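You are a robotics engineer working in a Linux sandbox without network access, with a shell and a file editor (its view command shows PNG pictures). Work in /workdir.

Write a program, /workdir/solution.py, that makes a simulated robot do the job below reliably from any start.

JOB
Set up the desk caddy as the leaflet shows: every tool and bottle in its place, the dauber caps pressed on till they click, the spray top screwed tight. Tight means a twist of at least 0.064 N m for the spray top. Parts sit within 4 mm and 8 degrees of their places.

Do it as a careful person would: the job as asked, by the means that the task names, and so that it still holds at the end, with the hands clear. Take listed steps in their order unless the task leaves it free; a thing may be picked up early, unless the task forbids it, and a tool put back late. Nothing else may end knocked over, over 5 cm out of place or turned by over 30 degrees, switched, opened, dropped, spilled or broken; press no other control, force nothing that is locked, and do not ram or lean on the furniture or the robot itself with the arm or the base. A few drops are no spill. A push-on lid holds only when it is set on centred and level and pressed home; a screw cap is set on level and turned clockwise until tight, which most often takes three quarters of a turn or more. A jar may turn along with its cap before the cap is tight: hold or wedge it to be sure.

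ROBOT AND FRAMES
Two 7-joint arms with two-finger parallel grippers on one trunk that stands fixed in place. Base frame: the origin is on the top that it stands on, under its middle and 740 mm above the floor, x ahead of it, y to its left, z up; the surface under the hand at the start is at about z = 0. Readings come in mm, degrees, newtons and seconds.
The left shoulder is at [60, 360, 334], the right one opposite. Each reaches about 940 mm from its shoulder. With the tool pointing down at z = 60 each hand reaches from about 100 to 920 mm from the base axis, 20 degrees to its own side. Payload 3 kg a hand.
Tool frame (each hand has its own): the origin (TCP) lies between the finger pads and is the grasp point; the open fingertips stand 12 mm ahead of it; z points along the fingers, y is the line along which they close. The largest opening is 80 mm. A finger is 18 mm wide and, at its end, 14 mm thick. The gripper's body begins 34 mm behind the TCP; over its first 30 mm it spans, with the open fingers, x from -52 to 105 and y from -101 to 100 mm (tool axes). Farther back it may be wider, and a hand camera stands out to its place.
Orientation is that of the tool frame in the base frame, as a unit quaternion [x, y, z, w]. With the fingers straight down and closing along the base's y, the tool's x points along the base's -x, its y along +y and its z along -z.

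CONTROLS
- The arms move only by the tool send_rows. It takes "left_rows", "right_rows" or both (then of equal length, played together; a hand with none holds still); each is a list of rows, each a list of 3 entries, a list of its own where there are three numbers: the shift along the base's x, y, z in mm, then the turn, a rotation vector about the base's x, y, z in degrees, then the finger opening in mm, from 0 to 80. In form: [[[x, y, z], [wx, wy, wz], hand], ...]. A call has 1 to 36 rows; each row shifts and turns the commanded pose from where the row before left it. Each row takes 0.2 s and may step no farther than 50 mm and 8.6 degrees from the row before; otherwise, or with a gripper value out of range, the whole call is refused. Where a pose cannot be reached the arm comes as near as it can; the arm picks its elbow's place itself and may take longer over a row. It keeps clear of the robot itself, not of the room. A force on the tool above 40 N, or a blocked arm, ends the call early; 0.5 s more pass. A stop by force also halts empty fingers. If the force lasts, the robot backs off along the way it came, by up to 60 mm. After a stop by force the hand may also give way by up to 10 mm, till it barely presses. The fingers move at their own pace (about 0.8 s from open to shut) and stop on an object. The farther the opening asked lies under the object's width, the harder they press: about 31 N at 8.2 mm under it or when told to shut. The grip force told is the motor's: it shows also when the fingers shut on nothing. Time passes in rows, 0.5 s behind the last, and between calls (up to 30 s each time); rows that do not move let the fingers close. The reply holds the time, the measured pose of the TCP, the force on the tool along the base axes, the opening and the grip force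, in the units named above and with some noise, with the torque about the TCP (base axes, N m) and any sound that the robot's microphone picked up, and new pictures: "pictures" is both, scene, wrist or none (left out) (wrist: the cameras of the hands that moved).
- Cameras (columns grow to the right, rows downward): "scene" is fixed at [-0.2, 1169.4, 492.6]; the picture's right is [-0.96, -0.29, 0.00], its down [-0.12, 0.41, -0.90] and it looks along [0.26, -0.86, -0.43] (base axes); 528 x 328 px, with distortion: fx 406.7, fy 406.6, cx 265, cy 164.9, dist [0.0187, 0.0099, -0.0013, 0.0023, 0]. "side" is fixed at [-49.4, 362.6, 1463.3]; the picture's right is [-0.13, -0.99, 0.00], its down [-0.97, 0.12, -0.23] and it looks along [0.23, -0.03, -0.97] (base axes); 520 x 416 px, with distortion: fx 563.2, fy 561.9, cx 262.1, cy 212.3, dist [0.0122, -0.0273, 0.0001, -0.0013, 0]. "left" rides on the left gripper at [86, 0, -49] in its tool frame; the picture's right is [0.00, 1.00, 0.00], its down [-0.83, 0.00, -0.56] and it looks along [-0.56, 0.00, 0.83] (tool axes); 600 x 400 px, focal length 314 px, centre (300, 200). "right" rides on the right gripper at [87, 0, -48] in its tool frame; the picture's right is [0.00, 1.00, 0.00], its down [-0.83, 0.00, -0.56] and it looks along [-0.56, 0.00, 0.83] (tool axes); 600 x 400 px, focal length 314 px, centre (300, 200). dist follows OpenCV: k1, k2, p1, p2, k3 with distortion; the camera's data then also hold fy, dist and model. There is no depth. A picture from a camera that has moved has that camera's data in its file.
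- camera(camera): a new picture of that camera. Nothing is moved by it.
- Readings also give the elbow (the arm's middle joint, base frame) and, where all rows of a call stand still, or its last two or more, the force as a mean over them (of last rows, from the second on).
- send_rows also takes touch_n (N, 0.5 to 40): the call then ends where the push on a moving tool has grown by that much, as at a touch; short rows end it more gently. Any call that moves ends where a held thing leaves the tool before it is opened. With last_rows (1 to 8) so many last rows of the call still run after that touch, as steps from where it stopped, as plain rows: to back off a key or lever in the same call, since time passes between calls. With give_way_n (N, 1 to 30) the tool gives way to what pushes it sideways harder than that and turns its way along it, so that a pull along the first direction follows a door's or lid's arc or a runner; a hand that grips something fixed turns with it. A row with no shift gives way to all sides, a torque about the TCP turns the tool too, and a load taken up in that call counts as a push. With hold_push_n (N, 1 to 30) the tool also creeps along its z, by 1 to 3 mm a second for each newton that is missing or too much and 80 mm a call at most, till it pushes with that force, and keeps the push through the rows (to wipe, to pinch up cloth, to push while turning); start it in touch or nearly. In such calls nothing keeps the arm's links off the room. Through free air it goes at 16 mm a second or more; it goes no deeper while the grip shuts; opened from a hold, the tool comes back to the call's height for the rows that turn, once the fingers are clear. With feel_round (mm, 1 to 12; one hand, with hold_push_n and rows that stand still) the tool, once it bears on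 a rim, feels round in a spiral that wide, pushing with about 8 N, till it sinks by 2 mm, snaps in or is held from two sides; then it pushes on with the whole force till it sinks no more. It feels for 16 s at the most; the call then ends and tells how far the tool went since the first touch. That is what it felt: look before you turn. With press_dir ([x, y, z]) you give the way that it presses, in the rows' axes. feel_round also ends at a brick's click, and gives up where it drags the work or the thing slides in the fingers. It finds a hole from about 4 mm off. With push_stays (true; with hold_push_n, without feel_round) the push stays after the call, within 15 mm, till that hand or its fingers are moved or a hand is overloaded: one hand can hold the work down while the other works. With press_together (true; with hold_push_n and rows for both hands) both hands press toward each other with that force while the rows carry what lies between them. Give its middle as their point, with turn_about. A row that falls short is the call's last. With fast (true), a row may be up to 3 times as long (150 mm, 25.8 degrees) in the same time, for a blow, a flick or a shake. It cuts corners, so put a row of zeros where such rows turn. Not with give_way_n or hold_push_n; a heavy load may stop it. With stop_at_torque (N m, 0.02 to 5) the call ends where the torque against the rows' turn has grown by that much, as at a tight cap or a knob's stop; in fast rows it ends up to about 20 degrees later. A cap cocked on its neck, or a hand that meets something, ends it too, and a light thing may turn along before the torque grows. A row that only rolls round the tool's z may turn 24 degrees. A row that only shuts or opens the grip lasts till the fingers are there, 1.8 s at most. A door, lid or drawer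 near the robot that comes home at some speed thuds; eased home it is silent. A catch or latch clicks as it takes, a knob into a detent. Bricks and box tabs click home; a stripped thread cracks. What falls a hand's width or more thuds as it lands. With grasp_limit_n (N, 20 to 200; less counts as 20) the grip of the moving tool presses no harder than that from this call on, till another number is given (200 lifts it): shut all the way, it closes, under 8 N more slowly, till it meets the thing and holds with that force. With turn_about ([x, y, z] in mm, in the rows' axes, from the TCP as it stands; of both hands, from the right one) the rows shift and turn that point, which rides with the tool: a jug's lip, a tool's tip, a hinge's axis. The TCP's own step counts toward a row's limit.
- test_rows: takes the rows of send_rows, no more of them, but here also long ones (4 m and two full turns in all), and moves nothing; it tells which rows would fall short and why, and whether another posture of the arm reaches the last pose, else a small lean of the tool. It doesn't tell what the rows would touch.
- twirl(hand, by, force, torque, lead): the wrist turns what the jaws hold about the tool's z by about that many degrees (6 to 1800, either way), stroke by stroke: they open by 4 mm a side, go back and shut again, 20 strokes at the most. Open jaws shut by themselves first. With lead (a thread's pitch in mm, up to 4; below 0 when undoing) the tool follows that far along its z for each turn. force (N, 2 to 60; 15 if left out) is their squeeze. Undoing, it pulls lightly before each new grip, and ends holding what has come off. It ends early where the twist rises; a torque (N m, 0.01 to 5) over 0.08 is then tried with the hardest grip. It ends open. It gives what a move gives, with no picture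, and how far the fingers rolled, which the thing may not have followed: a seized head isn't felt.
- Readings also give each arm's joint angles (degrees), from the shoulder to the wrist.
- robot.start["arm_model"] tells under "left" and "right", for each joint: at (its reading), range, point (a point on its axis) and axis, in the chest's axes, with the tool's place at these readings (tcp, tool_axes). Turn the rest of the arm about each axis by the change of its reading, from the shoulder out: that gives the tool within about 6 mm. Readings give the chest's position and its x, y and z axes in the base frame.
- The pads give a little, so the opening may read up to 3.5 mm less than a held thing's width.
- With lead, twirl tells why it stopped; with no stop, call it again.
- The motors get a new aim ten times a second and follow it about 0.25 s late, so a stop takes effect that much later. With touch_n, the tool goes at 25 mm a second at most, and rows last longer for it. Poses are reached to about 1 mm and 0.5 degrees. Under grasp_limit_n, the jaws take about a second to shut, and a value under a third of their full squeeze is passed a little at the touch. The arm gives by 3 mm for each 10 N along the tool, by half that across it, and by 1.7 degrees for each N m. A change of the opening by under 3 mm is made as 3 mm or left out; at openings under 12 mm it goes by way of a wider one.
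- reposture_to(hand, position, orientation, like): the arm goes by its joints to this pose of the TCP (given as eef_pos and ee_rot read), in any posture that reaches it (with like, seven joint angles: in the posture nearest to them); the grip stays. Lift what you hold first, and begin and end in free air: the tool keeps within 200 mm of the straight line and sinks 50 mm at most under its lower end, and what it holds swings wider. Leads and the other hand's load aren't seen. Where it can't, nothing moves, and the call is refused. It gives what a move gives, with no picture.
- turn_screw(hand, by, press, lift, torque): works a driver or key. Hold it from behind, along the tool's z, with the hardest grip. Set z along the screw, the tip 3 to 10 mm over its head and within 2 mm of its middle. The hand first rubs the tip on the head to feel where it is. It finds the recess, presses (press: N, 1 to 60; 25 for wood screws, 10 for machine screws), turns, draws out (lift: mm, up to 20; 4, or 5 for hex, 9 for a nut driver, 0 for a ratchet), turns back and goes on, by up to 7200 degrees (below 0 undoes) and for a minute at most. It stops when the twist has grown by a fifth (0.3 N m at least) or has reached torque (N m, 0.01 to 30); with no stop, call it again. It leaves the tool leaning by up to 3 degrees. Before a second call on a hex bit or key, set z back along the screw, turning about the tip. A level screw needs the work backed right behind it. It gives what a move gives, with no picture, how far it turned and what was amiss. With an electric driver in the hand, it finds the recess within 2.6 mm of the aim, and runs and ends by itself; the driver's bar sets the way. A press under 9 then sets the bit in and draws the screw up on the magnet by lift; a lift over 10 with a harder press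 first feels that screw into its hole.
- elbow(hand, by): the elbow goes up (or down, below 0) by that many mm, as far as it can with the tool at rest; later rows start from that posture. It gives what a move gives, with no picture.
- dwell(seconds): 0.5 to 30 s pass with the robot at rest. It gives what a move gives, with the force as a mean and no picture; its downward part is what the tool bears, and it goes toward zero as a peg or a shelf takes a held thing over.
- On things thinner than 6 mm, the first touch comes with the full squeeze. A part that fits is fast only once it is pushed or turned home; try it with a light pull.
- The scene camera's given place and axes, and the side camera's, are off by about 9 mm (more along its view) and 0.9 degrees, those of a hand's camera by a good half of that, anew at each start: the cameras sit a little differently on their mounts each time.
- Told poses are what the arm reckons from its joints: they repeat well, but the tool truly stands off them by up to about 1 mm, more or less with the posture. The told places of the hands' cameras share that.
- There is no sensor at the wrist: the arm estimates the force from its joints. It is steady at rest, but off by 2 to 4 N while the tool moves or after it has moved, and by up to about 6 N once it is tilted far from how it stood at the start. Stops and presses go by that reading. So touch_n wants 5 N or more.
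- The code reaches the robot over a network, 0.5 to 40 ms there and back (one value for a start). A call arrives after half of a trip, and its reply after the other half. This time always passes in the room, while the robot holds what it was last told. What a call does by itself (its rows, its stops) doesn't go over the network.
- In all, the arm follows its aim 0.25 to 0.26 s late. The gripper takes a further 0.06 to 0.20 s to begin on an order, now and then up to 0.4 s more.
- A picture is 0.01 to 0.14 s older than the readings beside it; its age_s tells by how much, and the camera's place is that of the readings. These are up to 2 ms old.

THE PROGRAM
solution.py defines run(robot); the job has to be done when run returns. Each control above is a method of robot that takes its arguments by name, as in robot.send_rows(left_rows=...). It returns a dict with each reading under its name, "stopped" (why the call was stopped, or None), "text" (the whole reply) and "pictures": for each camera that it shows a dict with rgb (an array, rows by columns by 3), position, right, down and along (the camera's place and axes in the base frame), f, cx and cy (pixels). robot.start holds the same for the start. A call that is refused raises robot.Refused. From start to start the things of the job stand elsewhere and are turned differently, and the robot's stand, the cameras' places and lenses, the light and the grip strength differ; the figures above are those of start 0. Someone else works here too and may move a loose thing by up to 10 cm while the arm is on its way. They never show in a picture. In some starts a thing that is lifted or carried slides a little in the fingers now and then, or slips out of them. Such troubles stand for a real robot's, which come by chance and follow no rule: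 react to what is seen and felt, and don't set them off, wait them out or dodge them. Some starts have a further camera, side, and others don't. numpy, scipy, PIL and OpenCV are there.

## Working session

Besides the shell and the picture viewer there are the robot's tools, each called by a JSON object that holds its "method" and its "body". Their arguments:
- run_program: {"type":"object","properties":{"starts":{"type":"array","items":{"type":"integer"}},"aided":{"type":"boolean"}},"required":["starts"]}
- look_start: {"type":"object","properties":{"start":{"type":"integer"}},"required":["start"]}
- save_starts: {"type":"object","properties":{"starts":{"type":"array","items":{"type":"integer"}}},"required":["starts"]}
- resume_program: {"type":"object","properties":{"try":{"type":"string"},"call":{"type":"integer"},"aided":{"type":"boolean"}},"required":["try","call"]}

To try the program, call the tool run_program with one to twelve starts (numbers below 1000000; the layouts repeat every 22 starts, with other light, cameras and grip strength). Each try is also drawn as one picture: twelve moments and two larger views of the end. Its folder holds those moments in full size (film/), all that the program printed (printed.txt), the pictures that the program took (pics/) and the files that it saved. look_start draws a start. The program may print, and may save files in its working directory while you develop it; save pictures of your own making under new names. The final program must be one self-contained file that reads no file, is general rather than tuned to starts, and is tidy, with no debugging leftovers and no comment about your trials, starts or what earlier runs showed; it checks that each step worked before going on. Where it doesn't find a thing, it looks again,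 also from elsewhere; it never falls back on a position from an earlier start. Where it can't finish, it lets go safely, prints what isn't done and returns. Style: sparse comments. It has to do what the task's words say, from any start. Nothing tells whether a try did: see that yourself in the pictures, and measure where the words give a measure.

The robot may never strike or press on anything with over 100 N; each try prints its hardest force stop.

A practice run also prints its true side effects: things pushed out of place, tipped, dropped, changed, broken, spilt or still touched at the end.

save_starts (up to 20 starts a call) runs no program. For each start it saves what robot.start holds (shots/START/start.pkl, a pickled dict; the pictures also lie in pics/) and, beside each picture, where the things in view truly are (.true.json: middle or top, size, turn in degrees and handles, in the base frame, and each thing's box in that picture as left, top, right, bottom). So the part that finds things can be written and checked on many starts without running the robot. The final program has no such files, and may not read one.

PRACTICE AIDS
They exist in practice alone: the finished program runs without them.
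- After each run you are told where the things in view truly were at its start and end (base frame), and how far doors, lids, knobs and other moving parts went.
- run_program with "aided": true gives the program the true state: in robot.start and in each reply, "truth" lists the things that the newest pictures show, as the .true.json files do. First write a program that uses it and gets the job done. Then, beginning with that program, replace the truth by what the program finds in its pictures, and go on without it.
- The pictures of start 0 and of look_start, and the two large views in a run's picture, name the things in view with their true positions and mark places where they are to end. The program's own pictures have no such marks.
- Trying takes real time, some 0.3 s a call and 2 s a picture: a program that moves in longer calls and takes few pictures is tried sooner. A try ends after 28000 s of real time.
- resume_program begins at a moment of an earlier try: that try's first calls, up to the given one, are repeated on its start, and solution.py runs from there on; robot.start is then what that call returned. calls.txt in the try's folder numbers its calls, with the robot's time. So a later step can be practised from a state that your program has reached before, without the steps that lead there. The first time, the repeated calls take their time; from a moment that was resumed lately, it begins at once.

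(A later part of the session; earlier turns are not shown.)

```bash
cd /workdir && cat src/50_arm.py src/70_pilot.py src/75_lookout.py
```

```text
# ---------------------------------------------------------------- arms

# Boxes in the tool's frame; a finger's y counts outward from its pad.
FINGER = np.array([((-9, 0, -4), (9, 14.5, 12)), ((-10, 0, -12), (10, 18, -4)), ((-10, 0, -20), (10, 22, -12)),
                   ((-11, 2, -34), (11, 27, -20))], float)
PALM = np.array([((-21, -102, -50), (21, 102, -34)), ((-26, -102, -75), (26, 102, -50)),
                 ((-32, -102, -105), (32, 102, -75)), ((-52, -18, -86), (-20, 18, -42)),
                 ((82, -16, -54), (99, 16, -46)), ((72, -16, -64), (106, 16, -54)), ((72, -16, -88), (111, 16, -64)),
                 ((20, -8, -100), (75, 8, -60))], float)
FINGER_OUTLINE = np.array([(side * x, y, z) for side in (-1, 1) for x, y, z in (
    (9, 0, 12), (9, 14, 12), (9, 0, -6), (11, 20, -6), (12, 4, -30), (15, 60, -34))], float)
EYE = Pose((86, 0, -49), ry(-34.2))

Station = namedtuple("Station", "cost tool posture strain")
Grip = namedtuple("Grip", "pose width opening cost")


class Setback(Exception):
    """A step that didn't go as planned."""


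class Impasse(Setback):
    """A step that won't go better if it is tried again."""


class Dropped(Setback):
    def __init__(self, arm):
        super().__init__(f"it slipped out of the {arm.name} hand")
        self.arm = arm


def finger_boxes(opening):
    one = FINGER + (0, opening / 2, 0)
    return np.vstack([one, np.sort(one * (1, -1, 1), axis=1)])


def within(boxes, points, margin):
    points = points[..., None, :]
    return ((points > boxes[:, 0] - margin) & (points < boxes[:, 1] + margin)).all(-1).any(-1)


def box_cloud(boxes, step):
    clouds = []
    for low, high in boxes:
        axes = [np.linspace(a, b, int(np.ceil((b - a) / step)) + 1) for a, b in zip(low, high)]
        grid = np.stack(np.meshgrid(*axes), -1).reshape(-1, 3)
        clouds.append(grid[((grid == low) | (grid == high)).any(1)])
    cloud = np.vstack(clouds)
    return cloud[~within(boxes, cloud, -0.5)].astype(np.float32)


@cache
def finger_cloud(opening):
    return box_cloud(finger_boxes(opening), 9)


PALM_CLOUD = box_cloud(PALM, 14)


def grip_at(pose, width, cost):
    return Grip(pose, width, min(80, 2 * round(max(width + 10, 16) / 2)), cost)


def backed(tool, by):
    return tool.shifted(-by * tool.R[:, 2])


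class Arm:
    def __init__(self, name, robot, readings):
        self.name, self.robot, self.readings = name, robot, readings
        self.chain = Chain(robot.start["arm_model"][name], np.array(robot.start["chest position"]))
        self.camera, self.opening = Camera(), 80.0
        self.held = self.hold = self.taken = None
        self.heard = ""
        self.side = np.sign(self.chain.shoulder[1])
        self.berth, self.far_berth = (self.station_towards(bearing * self.side) for bearing in (70, 150))

    def station_towards(self, bearing):
        tool = Pose(self.chain.shoulder * (1, 1, 0) + rz(bearing) @ (420, 0, 380), tool_axes(bearing))
        return Station(0.0, tool, self.chain.postures(tool.p[None], tool.R[None])[0][0, 0], 0.0)

    def reading(self, name):
        return np.array(self.readings[f"{self.name}_{name}"], float)

    @property
    def pose(self):
        return Pose(self.reading("eef_pos"), Rotation.from_quat(self.reading("ee_rot")).as_matrix())

    @property
    def posture(self):
        return self.reading("joint angles")

    @property
    def width(self):
        return float(self.reading("width"))

    def at(self, station):
        return norm(self.pose.p - station.tool.p) < 30

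    @property
    def parked(self):
        return self.at(self.berth) or self.at(self.far_berth)

    def load(self):
        """Points over what it holds, in the tool's frame."""
        return self.hold(self.held.shape.points[::25]) if self.held else np.zeros((0, 3))

    def cloud(self, opening=None):
        """Points over the hand and its load, with the fingers as they are and at this opening."""
        widths = {round(self.width), round(self.width if opening is None else opening)}
        return np.vstack([PALM_CLOUD, *map(finger_cloud, widths), self.load()]).astype(np.float32)

    def call(self, control, **arguments):
        reply = getattr(self.robot, control)(**arguments)
        self.readings.update(reply)
        self.heard += str(reply.get("heard", ""))
        if self.held:
            self.held.pose = self.pose @ self.hold
        return reply

    def rows(self, start, pose, mm, degrees=8.0):
        n = steps_between(start, pose, mm, degrees)
        return [[((pose.p - start.p) / n).tolist(), (rotvec(pose.R @ start.R.T) / n).tolist(), self.opening]] * n

    def still(self, count):
        return [[[0, 0, 0], [0, 0, 0], self.opening]] * count

    def send(self, rows, pictures=None, **options):
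        for first in range(0, len(rows), 36):
            wanted = {"pictures": pictures} if pictures and first + 36 >= len(rows) else {}
            reply = self.call("send_rows", **{f"{self.name}_rows": rows[first:first + 36]}, **wanted, **options)
            if reply["stopped"]:
                break
        self.mind_load(reply)
        return reply

    def mind_load(self, reply):
        if self.held and "left the tool" in (reply["stopped"] or ""):
            raise Dropped(self)

    def can_glide(self, *path):
        rows = [row for a, b in zip([self.pose, *path], path) for row in self.rows(a, b, 900, 90)]
        return "fall short" not in self.robot.test_rows(**{f"{self.name}_rows": rows})["text"]

    def glide(self, *path, mm=40.0, opening=None, look=False):
        """Moves through free air, with a new opening after the first leg; gives the camera's view there if asked."""
        rows = []
        for a, b in zip([self.pose, *path], path):
            rows += self.rows(a, b, mm)
            self.opening = self.opening if opening is None else opening
        reply = self.send(rows + self.still(2 * look), "wrist" if look else None)
        if reply["stopped"]:
            raise Setback(reply["stopped"].split(";")[0])
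        if path and norm(self.pose.p - path[-1].p) > 8:
            raise Setback(f"the {self.name} hand fell short")
        return self.view(reply) if look else None

    def look(self):
        return self.glide(look=True)

    def view(self, reply):
        fingers = [self.pose((FINGER_OUTLINE + (0, self.width / 2, 0)) * (1, side, 1)) for side in (-1, 1)]
        view = View(reply["pictures"][self.name], self.camera, fingers)
        view.tool = self.pose
        return view

    def feel(self, *legs, force=8.0):
        """Goes to each (pose, mm a row) till it touches something; tells whether it did."""
        starts = [self.pose, *(pose for pose, _ in legs)]
        rows = [row for start, (pose, mm) in zip(starts, legs) for row in self.rows(start, pose, mm, 2)]
        return bool(self.send(rows + self.still(1), touch_n=force)["stopped"])

    def push(self, rows, force, **options):
        return self.send(rows, hold_push_n=force, press_dir=[0, 0, -1], **options)

    def set_fingers(self, opening):
        self.opening = float(np.clip(opening, 0, 80))
        self.send(self.still(1))

    def grasp(self, thing, hold, width):
        """Shuts the fingers on a thing that should be at this pose in the tool's frame."""
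        self.set_fingers(0)
        if not width - 5 < self.width < width + 4:
            raise Setback(f"the {self.name} hand shut to {self.width:.0f} mm, not {width:.0f}")
        level = rz(heading(self.pose.R[:, 1]) - 90)
        self.held, self.hold, self.taken = thing, hold, (hold, Pose(R=self.pose.R.T @ level))
        self.heard, thing.host = "", None

    def grip(self):
        return grip_at(self.hold.inv(), self.width + 0.5, 0.0)

    def ease(self):
        """Takes the push off the tool."""
        force = self.reading("contact_force")[2]
        if force > 5:
            self.send([[[0, 0, 0.2 * (force - 2)], [0, 0, 0], self.opening]] * 2)

    def let_go(self, opening):
        self.held = None
        self.set_fingers(opening)

    def swing(self, tool, posture):
        try:
            reply = self.call("reposture_to", hand=self.name, position=tool.p.tolist(), like=posture.tolist(),
                              orientation=Rotation.from_matrix(tool.R).as_quat().tolist())
        except self.robot.Refused:
            return False
        self.mind_load(reply)
        if reply["stopped"]:
            raise Setback(reply["stopped"].split(";")[0])
        return True
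# ---------------------------------------------------------------- getting about

class Pilot:
    def __init__(self, planner):
        self.planner = planner

    def park(self, arm, far=False):
        if not arm.parked:
            self.travel(arm, [arm.berth], alone=False)
        berth = arm.far_berth if far else arm.berth
        if (far or arm.at(arm.berth)) and abs(arm.posture - berth.posture).max() > 15:
            arm.swing(berth.tool, berth.posture)

    def make_way(self, arm, stations, relief):
        other, q = self.planner.other(arm), np.array([station.posture for station in stations[:2]])
        near, far = (self.planner.strain(arm, q, relief, berth.posture) for berth in (other.berth, other.far_berth))
        self.park(other, far=(near > far + 0.3).any())

    def travel(self, arm, stations, hover=0.0, opening=None, alone=True):
        """Takes the hand to hover over the best of these stations that it finds a way to, and gives that station."""
        if alone and stations:
            self.make_way(arm, stations, BARE)
        if arm.at(arm.far_berth):
            arm.swing(arm.berth.tool, arm.berth.posture)
        for _ in range(4):
            routes = self.planner.routes(arm, stations, hover, opening)[:8]
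            route = next((route for route in routes
                          if arm.can_glide(*route.rise, *([] if route.swings else [route.station.tool]))), None)
            if route:
                arm.glide(*route.rise, opening=opening)
                if not route.swings:
                    return route.station
                if all(arm.swing(*stop) for stop in route.swings) and arm.can_glide(*route.sink, route.station.tool):
                    arm.glide(*route.sink, opening=opening)
                    return route.station
            failed = [route.station] if route else stations[:3]
            self.planner.barred += [(arm, station.tool) for station in failed]
            stations = [station for station in stations if not any(station is bad for bad in failed)]
        raise Setback(f"the {arm.name} hand finds no way there")
# ---------------------------------------------------------------- looking

CERTAIN, SURE, LIKELY = 0.45, 0.38, 0.15
SURVEY = [(440, y) for y in (665, 475, 285, 95)] + [(200, y) for y in (95, 285, 475, 665)]


def around(point, by):
    return np.maximum(point[:2] - by, DESK[0]), np.minimum(point[:2] + by, DESK[1])


class Lookout:
    def __init__(self, pilot):
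        self.pilot, self.planner = pilot, pilot.planner
        self.world, self.arms = self.planner.world, self.planner.arms

    def survey(self, height=420):
        """Pictures of the whole desk from above, by one arm after the other."""
        views = []
        for arm in self.arms:
            for x, y in SURVEY:
                for yaw in (0, -35, 35, -70):
                    R = tool_axes(yaw * arm.side, 34)
                    tool = Pose((x, y * arm.side, height) - R @ EYE.p, R)
                    q, ok = (v[0] for v in arm.chain.postures(tool.p[None], R[None]))
                    ok &= arm.chain.slack(q) > 4
                    if ok.any() and arm.swing(tool, q[ok.argmax()]):
                        views.append(arm.look())
                        break
            arm.swing(arm.berth.tool, arm.berth.posture)
        return views

    def look_at(self, point, distances=(240, 320, 400), taken=(), arms=None):
        """A new view of a point, by the free hand that has it easiest."""
        options = []
        for arm in arms or [arm for arm in self.arms if not arm.held]:
            stations = self.planner.viewpoints(arm, point, distances, taken)
            if stations:
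                options.append((stations[0].cost + 2 * arm.parked, arm, stations))
        if not options:
            raise Setback("there is nowhere to look from")
        _, arm, stations = min(options, key=lambda option: option[0])
        self.pilot.travel(arm, stations, opening=80)
        return arm.look()

    def calibrate(self, views, *slacks):
        caddy, cameras = self.world["caddy"], [arm.camera for arm in self.arms]
        for slack in slacks:
            caddy.pose, _ = fit(caddy.shape, caddy.pose, views, (10, 10, 0, 0, 0, 5), slack=slack, cameras=cameras)
            for camera in cameras:
                place_by_fingers([view for view in views if view.camera is camera][:8])

    def take_stock(self):
        """Finds the caddy, learns on it how the cameras sit, and finds all the rest."""
        world, caddy = self.world, self.world["caddy"]
        for arm in self.arms:
            arm.glide(arm.pose.at_height(380))
        for arm in self.arms:
            arm.swing(arm.berth.tool, arm.berth.posture)
        for height in (420, 500):
            views = self.survey(height)
            caddy.pose, sure = world.find(caddy, views)
            if sure > 0.2:
                break
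        else:
            raise Setback("the caddy is nowhere to be seen")
        self.calibrate(views, 10, 6, 3, 2)
        world.map_clutter(views)
        self.find_leaflet(views)
        for arm in self.arms[::-1]:
            close = []
            for _ in range(2):
                with suppress(Setback):
                    close.append(self.look_at(caddy.pose(UP * 30), (240, 300, 380, 460), close, [arm]))
            views += close
            self.calibrate(views, 3, 1.5)
        self.find_all(views)

    def find_leaflet(self, views):
        leaflet, y = self.world["leaflet"], self.world["caddy"].pose.p[1]
        pose, sure = self.world.find(leaflet, views, ((400, y - 300), (800, y + 300)))
        if sure > 0.2:
            leaflet.pose, self.world.wall = pose, pose(leaflet.shape.corners)[:, 0].max()

    def find_all(self, views):
        world = self.world
        for name in (*STANDS, "cup", *WELLS, *CAPS, "spray top"):
            thing = world[name]
            if thing.pose is None:
                pose, sure = world.find(thing, views, shape=LOADED.get(name))
                thing.pose = pose if sure > SURE else None
                for rider, place in STANDS.get(name, {}).items() if thing.pose else ():
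                    pose, sure = world.settle(world[rider], thing.pose @ place, views, world.relief(clutter=False), 2)
                    if sure > LIKELY:
                        world[rider].pose, world[rider].host = pose, thing
        world.map_clutter(views)

    def sight(self, thing, views, enough=CERTAIN):
        """Tells whether the views show the thing about where it should be, and notes exactly where."""
        pose, sure = self.world.settle(thing, thing.pose, views, self.world.relief(thing, clutter=False))
        if sure > enough:
            self.world.move(thing, pose)
            thing.doubted = False
        return sure > enough

    def audit(self, view):
        """Notes what the view should show and doesn't."""
        world = self.world
        for thing in world.things.values():
            loose = thing.host is None and thing.pose is not None and all(arm.held is not thing for arm in self.arms)
            if loose and thing.name != "leaflet" and norm(thing.centre - view.pose.p) < 450:
                like, seen = world.likeness(thing, thing.pose, [view], world.relief(thing, clutter=False))
                thing.doubted |= bool(seen > 0.2 and like < LIKELY)

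    def spot(self, thing, views, area):
        """Looks for a thing in the views: where it was, on its stand, or standing or lying anywhere in the area."""
        world = self.world
        if thing.pose is not None:
            if self.sight(thing, views):
                return True
            stand = thing.host if thing.host and thing.host.name in STANDS else None
            if stand and self.spot(stand, views, area) and self.sight(thing, views, LIKELY):
                return True
        best, sure = None, SURE
        for floor, tilt in product((0, 30, 14, FLOOR) if thing.name in SEATS else (0,), thing.shape.rests):
            pose, surer = world.find(thing, views, area, [thing.shape.resting(tilt, floor)])
            if surer > sure:
                best, sure = pose, surer + 0.03
        if thing.pose is not None and self.sight(thing, views, LIKELY if best is None else sure - 0.1):
            return True
        if best is not None:
            world.place(thing, best)
        return best is not None

    def seek(self, thing):
        """Looks for a thing from several sides where it was last, then all over the desk."""
        views, near = [], thing.last_place if thing.pose is None else thing.centre
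        for reach in (150, 200, 300) if near is not None else ():
            with suppress(Setback):
                views.append(self.look_at(near * (1, 1, 0), (180 + reach, 260 + reach), views))
            if len(views) > 1 and self.spot(thing, views, around(near, reach + thing.shape.reach)):
                return
        for arm in self.arms:
            self.pilot.park(arm)
        if not self.spot(thing, self.survey(), DESK):
            self.world.lose(thing, near)
            raise Impasse(f"the {thing.name} is nowhere to be seen")

    def check_hold(self, arm, view):
        """Measures how the thing sits in the fingers; it may have slid there."""
        thing, (hold, level) = arm.held, arm.taken
        frame, relief = view.tool @ level, self.world.relief(thing, *self.world.riders(thing), clutter=False)

        def fitted(pose, sigma):
            pose, support = fit(thing.shape, pose, [view], sigma, frame, relief.hides, 2.0)
            return pose, support * self.world.likeness(thing, pose, [view], relief)[0]

        pose, sure = fitted(view.tool @ hold, (1.5, 1, 0.4, 0.3, 0.5, 0.3))
        slid, _ = polish(thing.shape, pose, [view], (10, 0.5, 10, 0.5, 8, 0.5), frame, rounds=7, count=200)
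        slid, surer = fitted(slid, (3, 1, 3, 0.3, 3, 0.3))
        if surer > sure + 0.12:
            pose, sure, arm.taken = slid, surer, (view.tool.inv() @ slid, level)
        if sure < 0.1 and arm.width < 2:
            raise Dropped(arm)
        arm.hold, thing.pose = view.tool.inv() @ pose, pose

    def sight_seat(self, arm, view):
        """Where the held thing belongs, as this view shows it."""
        world, thing, caddy = self.world, arm.held, self.world["caddy"]
        host, view = world[SEATS[thing.name].host], view.without(thing.pose(thing.shape.points[::5]))
        caddy.doubted = not self.sight(caddy, [view], LIKELY)
        hidden = world.relief(thing, caddy, clutter=False).hides
        pose = fit(caddy.shape, caddy.pose, [view], (2, 2, 1, 0.3, 0.3, 1), hidden=hidden, slack=1.5)[0]
        if host is not caddy:
            relief, sigma = world.relief(thing, host, clutter=False), (1, 1, 0.1, 0.05, 0.05, 3 * host.shape.order)
            pose = fit(host.shape, pose @ caddy.pose.inv() @ host.pose, [view], sigma, hidden=relief.hides, slack=2)[0]
            like, seen = world.likeness(host, pose, [view], relief)
            host.doubted = bool(seen > 0.05 and like < LIKELY)
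        if caddy.doubted or host.doubted:
            raise Setback(f"the {host.name} doesn't look as it should")
        seat = pose @ SEATS[thing.name].place
        return flat_pose(*seat.p, twist(seat.R))

    def inspect(self):
        """Looks the caddy over, and doubts what doesn't show in its seat."""
        world, views = self.world, []
        for _ in range(3):
            with suppress(Setback):
                views.append(self.look_at(world["caddy"].pose(UP * 40), (280, 340, 400), views))
        for thing in world.things.values():
            if thing.seated:
                like, seen = world.likeness(thing, thing.pose, views, world.relief(thing, clutter=False))
                thing.doubted = bool(seen > 0.1 and like < 2 * LIKELY)
```

```bash
cd /workdir && cat src/60_plan.py
```

```text
# ---------------------------------------------------------------- planning

Route = namedtuple("Route", "cost station rise swings sink")
Pick = namedtuple("Pick", "cost arm grip stations")

TOOLS = (*CUP_HOLES, "ruler", "creaser")
# heights at which a thing may be gripped, the best first, and headings of the hand
HOLDS = {
    **{name: ((55, 63, 48), (0,)) for name in DAUBERS},
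    "spritz bottle": ((51, 57, 80, 75, 42), (0,)), "mister": ((66, 76, 54), (0,)), "scrubber": ((46, 39), (0,)),
    "dome brush": ((38,), (0,)), "cap": ((14, 9.5), (0,)), "spray top": ((13.5, 8), (0,)),
    "cup": ((62, 52), (0, 180, 20, -20, 160, 200, 40, -40, 140, 220)), "divider": ((68, 56), (0,)),
    "glue pen": ((88, 94, 102, 108, 60, 45), (0,)), "detail brush": ((88, 94, 102, 60, 45), (0,)),
    "mop brush": ((88, 94, 104, 116, 70, 50), (0,)), "ruler": ((80, 60, 120, 134, 42, 24), (90, 270, 0, 180)),
    "creaser": ((80, 60, 100, 106, 42, 24), (90, 270, 0, 180)),
}
# how far from upright a thing rights itself when it is let go
RIGHTING = {"spray top": 28, "cap": 28}
REST_COST, LAY_COST, PASS_COST = 12.0, 34.0, 9.0
MEETING_GAP = 120
BARE = Relief(np.zeros(GRID_SIZE, np.float32))


def make_grip(shape, pose, cost=0.0, firm=True):
    """The grip with the tool at this pose in the thing's frame, or None if the hand doesn't fit round it there."""
    points = pose.inv()(shape.points[::3])
    x, y, z = abs(points[:, 0]), abs(points[:, 1]), points[:, 2]
    pads = (x < 9) & (z > -6) & (z < 12)
    if not pads.any() or within(PALM, points[z < -30], 3).any():
        return None
    width = 2 * y[pads].max()
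    touched = shape.points[::3][pads & (2 * y > width - 1.2)]
    if firm and (np.ptp(touched[:, 2]) < 4 or (2 * y[(x < 11) & (z < 0)] > width + 2).any()):
        return None
    return grip_at(pose, width, cost)


@cache
def grips_of(kind):
    shape, (heights, spins) = SHAPES[kind], HOLDS[kind]
    shifts = [(0, 0, 0), (0, 4, 1), (0, 8, 3)]
    if shape.height < 40:
        shifts += [(aside, back, price + 4) for _, back, price in shifts for aside in (-5, 5)]
    grips = []
    for (rank, height), spin, lean in product(enumerate(heights), spins, np.arange(-90, 91, 7.5)):
        for aside, back, price in shifts + [(0, 11, 8)] * int(abs(lean) == 90):
            pose = Pose(UP * height, tool_axes(spin, lean)).nudged((aside, 0, -back, 0, 0, 0))
            price += rank / 3 + abs(lean) / (60 if kind in TOOLS else 18) + 1.5 * bool(lean % 15) + (spin % 90 > 0)
            grips.append(make_grip(shape, pose, price))
    if shape.height < 40:
        grips += [make_grip(shape, Pose(shape.centre, tool_axes(0, 90) @ rz(roll)).nudged((0, 0, -5, 0, 0, 0)), 10, False)
                  for roll in (90, -90)]
    return sorted(filter(None, grips), key=lambda grip: grip.cost)


def spins_of(thing):
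    """The turns about its own axis that leave a thing as it was."""
    return rz(np.arange(0, 360, 15.0 if thing.shape.order == 0 else 180.0 if thing.kind == "divider" else 360.0))


def levelled(thing, pose):
    """The same pose, with a round thing spun so that its x lies level."""
    if thing.shape.order or pose.tilt() < 20:
        return pose
    return Pose(pose.p, rz(heading(pose.R[:, 2]) + 90) @ rx(pose.tilt()))


def hover_over(thing, pose, grip):
    """How far the hand has to rise from a grip for its fingertips to be above the thing."""
    return float(np.clip(pose(thing.shape.corners)[:, 2].max() + 20 - pose(grip.pose.p)[2], 20, 60))


def ball_gaps(a, b, mine, theirs):
    gaps = norm(a[:, mine, None] - b[:, None, theirs]) - BALL_RADII[mine, None] - BALL_RADII[theirs]
    return gaps.min((1, 2))


def hands_fit(one, other):
    """Whether two hands can have these grips at once, and come and go."""
    if not -0.75 < one.pose.R[:, 2] @ other.pose.R[:, 2] < 0.55:
        return False
    for a, b in ((one, other), (other, one)):
        cloud = (a.pose.inv() @ b.pose)(np.vstack([PALM_CLOUD, finger_cloud(b.opening)])[::2])
        if within(np.vstack([PALM, finger_boxes(a.opening)]), cloud, 14).any():
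            return False
    return True


class Planner:
    def __init__(self, world, arms):
        self.world, self.arms = world, arms
        self.barred = []

    def other(self, arm):
        return next(other for other in self.arms if other is not arm)

    def room(self, p, R, opening, relief):
        """The price of the narrowest gap between the hand at each pose and what stands around."""
        cost, k = np.full(len(p), np.inf), np.flatnonzero(R[:, 2, 2] < 0.1)
        axes, origin = R.transpose(0, 2, 1).astype(np.float32), p[:, None].astype(np.float32)
        for margin, price in ((2, 8), (4, 3), (8, 1), (14, 0)):
            for cloud, side, above in ((finger_cloud(opening), margin, 0.4 + margin / 20), (PALM_CLOUD, margin + 4, margin + 2)):
                points = cloud @ axes[k] + origin[k]
                k = k[(points[..., 2] - relief.height(points, side) > above).all(1)]
            cost[k] = price
        return cost

    def strain(self, arm, q, relief, beside=None, hands_meet=False):
        """The price of each posture for being near a joint's end, the robot or the room."""
        other = self.other(arm)
        balls = arm.chain.balls(q)
        theirs = other.chain.balls(np.atleast_2d(other.far_berth.posture if beside is None else beside))
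        fore, every = BALL_LINKS >= 5, BALL_LINKS >= 0
        gap = ball_gaps(balls, balls, fore, BALL_LINKS <= 2)
        gap = np.minimum(gap, ball_gaps(balls, theirs, (BALL_LINKS >= 3) & ~IN_HAND, every) - 12)
        gap = np.minimum(gap, ball_gaps(balls, theirs, IN_HAND, ~IN_HAND if hands_meet else every) - 10)
        for size, margin in ((BALL_RADII < 50, 54), (BALL_RADII >= 50, 66)):
            k = size & (BALL_LINKS >= 4) & ~IN_HAND
            gap = np.minimum(gap, (balls[:, k, 2] - 0.9 * BALL_RADII[k] - relief.height(balls[:, k], margin)).min(1))
        slack = arm.chain.slack(q)
        cost = np.maximum(0, 20 - slack) / 6 + np.maximum(0, 40 - gap) / 12 + abs(q[:, 2]) / 150
        return np.where((slack > 2) & (gap > 5), cost, np.inf)

    def stations(self, arm, p, R, opening, relief, rise, cost=0.0):
        """Those of the tool's poses that the arm can take and rise from, by their index, the best first."""
        cost = cost + self.room(p, R, opening, relief)
        for barred_arm, tool in self.barred:
            cost[(barred_arm is arm) & (norm(p - tool.p) < 8) & ((R * tool.R).sum((1, 2)) > 2.96)] = np.inf
        k = np.flatnonzero(np.isfinite(cost) & (norm(p - 150 * R[:, :, 2] - arm.chain.shoulder) < 830))
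        if not len(k):
            return {}
        q, ok = arm.chain.postures(p[k], R[k])
        k, q = np.repeat(k, ok.sum(1)), q[ok]
        if not len(k):
            return {}
        high, ok = arm.chain.solve(q, p[k] + rise * UP, R[k], 5)
        strain = np.maximum(self.strain(arm, q, relief), self.strain(arm, high, relief)) + np.where(ok, 0, np.inf)
        best = {}
        for i in np.argsort(cost[k] + strain):
            if np.isfinite(strain[i]):
                best.setdefault(k[i], Station(cost[k[i]] + strain[i], Pose(p[k[i]], R[k[i]]), q[i], strain[i]))
        return best

    def stations_for(self, arm, thing, pose, grip, relief, rise, level=False):
        R = pose.R @ spins_of(thing)
        p, R = pose.p + R @ grip.pose.p, R @ grip.pose.R
        cost = np.where(abs(R[:, 2, 1]) > 0.3, np.inf, 6 * abs(R[:, 2, 1])) if level else 0.0
        return list(self.stations(arm, p, R, grip.opening, relief, rise, cost).values())

    def viewpoints(self, arm, target, distances, taken=()):
        """Stations from which the hand's camera looks at a point, unlike the views already taken."""
        yaw, lean, far = (v.ravel() for v in np.meshgrid(np.arange(0, 360, 30.0), (34.0, 17.0, 0.0, -17.0), distances))
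        R = tool_axes(yaw, lean)
        eye = target - far[:, None] * (R @ EYE.R[:, 2])
        cost = abs(lean - 34) / 25 + (far - distances[0]) / 60
        for view in taken:
            cost += 3 * np.exp(-(norm(eye - view.pose.p) / 90) ** 2) + 2 * np.exp(-(norm(rotvec(R @ view.tool.R.T)) / 50) ** 2)
        relief = self.world.relief()
        cost += 6 * np.array([relief.hides(target[None] + 15 * UP, e)[0] for e in eye])
        return list(self.stations(arm, eye - R @ EYE.p, R, 80, Relief(relief.widened[0] + 25), 10, cost).values())

    def press_points(self, arm, top):
        """Stations with the shut fingertips on a point."""
        yaw, lean = (v.ravel() for v in np.meshgrid(np.arange(0, 360, 15.0), (0.0, 15.0, -15.0, 30.0, -30.0)))
        R = tool_axes(yaw, lean)
        p = top - np.einsum("nij,nj->ni", R, np.c_[-9 * np.sign(lean), 0 * lean, 12 + 0 * lean])
        return list(self.stations(arm, p + 3 * UP, R, 0, self.world.relief(), 20, abs(lean) / 4).values())

    def meeting(self, giver, grip, taken, back):
        """Stations in the air for a hand-over, each that far back along its fingers, or None."""
        taker, relief = self.other(giver), self.world.relief(giver.held)
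        a, b = grip.pose.R[:, 2], taken.pose.R[:, 2]
        own = np.c_[unit(np.cross(a + b, a - b)), unit(b - a), unit(a + b)]
        u = DICE.uniform(-1, 1, (240, 6))
        R = rz(90 * (giver.side - 1) + 50 * u[:, 0]) @ ry(60 * u[:, 1]) @ rx(25 * u[:, 2]) @ DOWN @ own.T
        p = (430, 0, 290) + (90, 130, 90) * u[:, 3:] - R @ (grip.pose.p + taken.pose.p) / 2
        load = giver.held.shape.points[::60] @ R.transpose(0, 2, 1) + p[:, None]
        cost = np.where((load[..., 2] > relief.height(load, 24) + 50).all(1), u[:, 5], np.inf)
        ends = []
        for arm, tool in ((giver, grip.pose), (taker, taken.pose)):
            ends.append(self.stations(arm, p + R @ tool.p, R @ tool.R, 80, relief, 10, cost))
            cost = np.where(np.isin(np.arange(len(p)), list(ends[0])), 0, np.inf)
        for k in sorted(ends[1], key=lambda k: ends[0][k].cost + ends[1][k].cost)[:20]:
            pair = []
            for arm, mine, theirs in ((giver, ends[0][k], ends[1][k]), (taker, ends[1][k], ends[0][k])):
                tool = backed(mine.tool, back)
                q, ok = arm.chain.solve(mine.posture[None], tool.p[None], tool.R[None], 8)
                strain = self.strain(arm, np.vstack([mine.posture, q]), relief, theirs.posture, True).max()
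                if ok[0] and strain < 4 and not any(x is arm and norm(t.p - tool.p) < 8 for x, t in self.barred):
                    pair.append(Station(0.0, tool, q[0], 0.0))
            if len(pair) == 2:
                return pair
        return None

    def low_routes(self, arm, stations, hover, cloud, relief):
        """Ways by rows, no higher than need be."""
        start, share = arm.pose, np.linspace(0, 1, 13)
        routes, paths = [], []
        for station in stations:
            goal = station.tool
            short = twist(goal.R @ start.R.T)
            for sweep in (short, short - 360 * np.sign(short)):
                if abs(sweep) > 300:
                    continue
                R = rz(sweep * share) @ rotmat(share[:, None] * rotvec(rz(-sweep) @ goal.R @ start.R.T)) @ start.R
                around = cloud @ R.transpose(0, 2, 1)
                for bulge in (0, 90, 200, -90):
                    p = start.p + share[:, None] * (goal.raised(hover).p - start.p)
                    p[:, 0] += bulge * np.sin(np.pi * share)
                    needs = [((relief.height(around + p[:, None], margin) - around[..., 2]).max() + 22, price)
                             for margin, price in ((24, 0), (8, 2), (4, 5))]
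                    price, cruise = min((price + need / 60, need) for need, price in needs)
                    if cruise < 480:
                        p[:, 2] = np.maximum(p[:, 2], cruise)
                        cost = station.cost - station.strain + price + abs(sweep) / 150 + abs(bulge) / 120
                        across = [Pose(*pose) for pose in zip(p, R)]
                        routes.append(Route(cost, station, [across[0], *across, across[-1], goal.raised(hover)], (), ()))
                        paths.append([start.towards(across[0], 0.5), *across,
                                      *(across[-1].towards(goal, s) for s in (0.35, 0.7, 1))])
        if not routes:
            return []
        q, strain = np.tile(arm.posture, (len(routes), 1)), []
        for poses in zip(*paths):
            q, ok = arm.chain.solve(q, np.array([a.p for a in poses]), np.array([a.R for a in poses]), 4)
            strain.append(self.strain(arm, q, relief, self.other(arm).posture) + np.where(ok, 0, np.inf))
        strain = 0.7 * strain[-1] + 0.3 * np.max(strain, 0)
        return [route._replace(cost=route.cost + s) for route, s in zip(routes, strain) if np.isfinite(s)]

    def can_swing(self, arm, a, b, cloud, relief):
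        q = a + np.linspace(0, 1, 15)[:, None] * (b - a)
        p, R = arm.chain.tool(q)
        line = unit(p[-1] - p[0])
        along = np.clip((p - p[0]) @ line, 0, norm(p[-1] - p[0]))
        points = cloud @ R.transpose(0, 2, 1) + p[:, None]
        return (norm(p - p[0] - along[:, None] * line).max() < 180 and p[:, 2].min() > min(p[0, 2], p[-1, 2]) - 40
                and (points[1:-1, :, 2] - relief.height(points[1:-1], 24)).min() > 40
                and np.isfinite(self.strain(arm, q[1:-1], relief, self.other(arm).posture)).all())

    def perches(self, arm, pose, posture, cloud, relief):
        """Poses high above this one, or above and aside, that the arm gets to in a straight line."""
        outward = unit((pose.p - arm.chain.shoulder) * (1, 1, 0))
        heights = np.unique(np.maximum(pose.p[2], (240, 300, 360, 420)))
        asides = [out * outward for out in (0, 70, 150, -90)] + [rz(way) @ outward * 200 for way in (45, -45, 0)]
        p = np.array([pose.at_height(z).p + aside for z in heights for aside in asides])
        R, q, ok = np.tile(pose.R, (len(p), 1, 1)), np.tile(posture, (len(p), 1)), True
        for share in (0.1, 0.2, 0.35, 0.5, 0.75, 1):
            at = pose.p + share * (p - pose.p)
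            q, reached = arm.chain.solve(q, at, R, 4)
            points = (cloud @ pose.R.T)[None] + at[:, None]
            clear = (points[..., 2] > relief.height(points, 8) + 8).all(1) | (norm((p - pose.p)[:, :2]) < 1)
            ok &= reached & clear & np.isfinite(self.strain(arm, q, relief, self.other(arm).posture))
        ok |= norm(p - pose.p) < 1
        first = {p[k, 2]: k for k in np.flatnonzero(ok)[::-1]}
        return [(Pose(p[k], pose.R), q[k]) for k in first.values()]

    def high_route(self, arm, station, hover, cloud, relief):
        """A way by the joints, above everything, which ends in the station's own posture."""
        ends = [self.perches(arm, arm.pose, arm.posture, cloud, relief),
                self.perches(arm, station.tool.raised(hover), station.posture, cloud, relief)]
        pairs = sorted(product(*ends), key=lambda pair: pair[0][0].p[2] + pair[1][0].p[2])
        for detours, (a, b) in product(((), (0.5,), (0.1, 0.9), (0, 0.5, 1)), pairs):
            middles = [(a[1] + share * (b[1] - a[1])) * (1, 0, 0, 0, 0, 0, 1) + (0, -20, 0, 135, 0, 65, 0) for share in detours]
            stops = [a, *((Pose(*(v[0] for v in arm.chain.tool(q[None]))), q) for q in middles), b]
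            if all(self.can_swing(arm, one[1], two[1], cloud, relief) for one, two in zip(stops, stops[1:])):
                cost = station.cost + (11 if arm.held else 5) + 2 * len(detours)
                return Route(cost, station, [a[0]], stops[1:], [b[0], station.tool.raised(hover)])
        return None

    def routes(self, arm, stations, hover, opening):
        relief, cloud, now = self.world.relief(arm.held), arm.cloud(opening)[::2], arm.pose.R
        near = sorted(stations, key=lambda s: s.cost + norm(rotvec(s.tool.R @ now.T)) / 120)[:5]
        routes = self.low_routes(arm, near, hover, cloud, relief)
        routes += filter(None, (self.high_route(arm, station, hover, cloud, relief) for station in stations[:3]))
        return sorted(routes, key=lambda route: route.cost)


class Errand:
    """The ways of bringing one thing to its seat: straight, from hand to hand, or with a rest on the desk.

    Without a seat, the thing only goes to a free spot."""

    def __init__(self, planner, thing, seat=None, relief=None):
        self.planner, self.thing, self.seat = planner, thing, seat
        self.relief = relief or planner.world.relief(thing)
        self.grips = grips_of(thing.kind)
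        self.known = {}

    def recall(self, key, work):
            self.known[key] = work()

    def seatings(self, arm, grip):
        askew = grip.pose.R[2, 2] > -0.98 or norm(grip.pose.p[:2]) > 3
        if not self.seat or (self.thing.kind == "spray top" and askew):
            return []
        return self.recall((arm.name, grip), lambda: self.planner.stations_for(
            arm, self.thing, self.seat, grip, self.relief, SEATS[self.thing.name].depth + 12))

    def seating_cost(self, arm, grip):
        stations = self.seatings(arm, grip)
        return stations[0].cost if stations else np.inf

    def takers(self, arm, relayed=False):
        """The grips that this arm can take the thing over with, to seat it or to hand it back, with their cost."""
        def priced():
            if relayed:
                grips = [grip for grip in self.grips if grip.cost < 3.6 and abs(grip.pose.R[2, 2]) < 0.1]
                costs = [self.passing_cost(arm, grip, False) for grip in grips]
            else:
                grips = [grip for grip in self.grips if grip.cost < 5.5]
                costs = [self.seating_cost(arm, grip) for grip in grips]
            pairs = [(grip.cost + cost, grip) for grip, cost in zip(grips, costs) if np.isfinite(cost)]
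            return sorted(pairs, key=lambda pair: pair[0])[:60]

        return self.recall((arm.name, relayed), priced)

    def passes(self, arm, grip, relays=True):
        """Grips for the other hand to take the thing over with, the best first."""
        for relayed in (False, True)[:1 + relays] if self.seat and self.thing.kind in TOOLS else ():
            for (cost, taker), spin in product(self.takers(self.planner.other(arm), relayed), spins_of(self.thing)[::3]):
                turned = taker._replace(pose=Pose(R=spin) @ taker.pose)
                if hands_fit(grip, turned):
                    yield cost + PASS_COST, turned

    def passing_cost(self, arm, grip, relays=True):
        return next(self.passes(arm, grip, relays), (np.inf,))[0]

    def rest_poses(self):
        """Poses over the origin in which the thing may be put down, with their cost and the pose that it ends in."""
        shape, slant = self.thing.shape, RIGHTING.get(self.thing.kind, 0)
        poses = [(REST_COST if tilt == 0 else LAY_COST, shape.resting(tilt), shape.resting(tilt)) for tilt in shape.rests]
        poses += [(REST_COST + tilt / 10, shape.resting(tilt), shape.resting(0)) for tilt in (slant / 2, slant) if slant]
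        if self.thing.kind == "divider":
            return []
        return sorted(poses, key=lambda pose: pose[0])

    def rest_choices(self, grip):
        choices = []
        for cost, pose, end in self.rest_poses():
            R = pose.R @ spins_of(self.thing)
            p, R = pose.p + R @ grip.pose.p, R @ grip.pose.R
            room = self.planner.room(p, R, grip.opening, BARE) + np.where(abs(R[:, 2, 1]) > 0.3, np.inf, 0)
            if np.isfinite(room).any():
                choices.append((cost + room.min(), pose, end))
        return sorted(choices, key=lambda choice: choice[0])

    def resting_cost(self, grip):
        return min((choice[0] for choice in self.rest_choices(grip)), default=np.inf)

    def free_spots(self):
        """Places on the desk with room around them, the best first."""
        free = cv2.distanceTransform((self.relief.widened[0] == 0).astype(np.uint8), cv2.DIST_L2, 3) * CELL
        spots = np.mgrid[160:560:20, -600:800:20, 0:1].reshape(3, -1).T.astype(float)
        room = free[cells(spots)] - self.thing.shape.reach
        way = norm(spots - self.thing.centre * (1, 1, 0)) + norm(spots - self.planner.world["caddy"].pose.p)
        cost = np.where(room > 20, np.maximum(0, 110 - room) / 10 + way / 300, np.inf)
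        while np.isfinite(cost).any():
            spot = spots[cost.argmin()]
            yield spot
            cost[norm(spots - spot) < 70] = np.inf

    def rest(self, arm, grip):
        """Stations for putting the thing down so that it can go on from there, with its pose then, or None."""
        options = []
        for (_, pose, end), spot in product(self.rest_choices(grip)[:2], islice(self.free_spots(), 10)):
            for yaw in (0,) if pose.tilt() < 1 and not self.thing.shape.order else range(0, 360, 45):
                at = flat_pose(*spot, yaw)
                stations = self.planner.stations_for(arm, self.thing, at @ pose, grip, self.relief, 40, True)
                if stations:
                    options.append((stations[0].cost + len(options) / 6, stations, at @ pose, at @ end))
            if len(options) > 30:
                break
        best = np.inf, None
        for cost, stations, pose, end in sorted(options, key=lambda option: option[0])[:12]:
            if cost + 2 < best[0]:
                cost += min(self.pick(end, end.tilt() > 20).cost, 200) if self.seat else 0
                best = min(best, (cost, (stations, pose)), key=lambda option: option[0])
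        return best[1]

    def pick_stations(self, arm, pose, grip):
        return self.planner.stations_for(arm, self.thing, pose, grip, self.relief, hover_over(self.thing, pose, grip), True)

    def pick(self, pose=None, relays=True):
        """The arm, the grip and the stations with which the best whole way begins."""
        pose = levelled(self.thing, pose or self.thing.pose)
        best, options = Pick(np.inf, None, None, []), []
        for grip, arm in product(self.grips, self.planner.arms):
            cost = grip.cost + 0.7 * arm.parked
            stations = self.pick_stations(arm, pose, grip) if cost < best.cost - 1 else None
            if stations:
                options.append(Pick(cost + stations[0].cost, arm, grip, stations))
                onward = self.seating_cost(arm, grip) if self.seat else self.resting_cost(grip) - REST_COST
                best = min(best, options[-1]._replace(cost=options[-1].cost + onward), key=lambda pick: pick.cost)
        for option in sorted(options, key=lambda pick: pick.cost)[:60] if relays and self.seat else ():
            if option.cost + PASS_COST + 3 < best.cost:
                onward = min(self.resting_cost(option.grip), self.passing_cost(option.arm, option.grip))
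                best = min(best, option._replace(cost=option.cost + onward), key=lambda pick: pick.cost)
        return best

    def within_reach(self):
        pose = levelled(self.thing, self.thing.pose)
        return any(self.pick_stations(arm, pose, grip) for grip, arm in product(self.grips, self.planner.arms))
```

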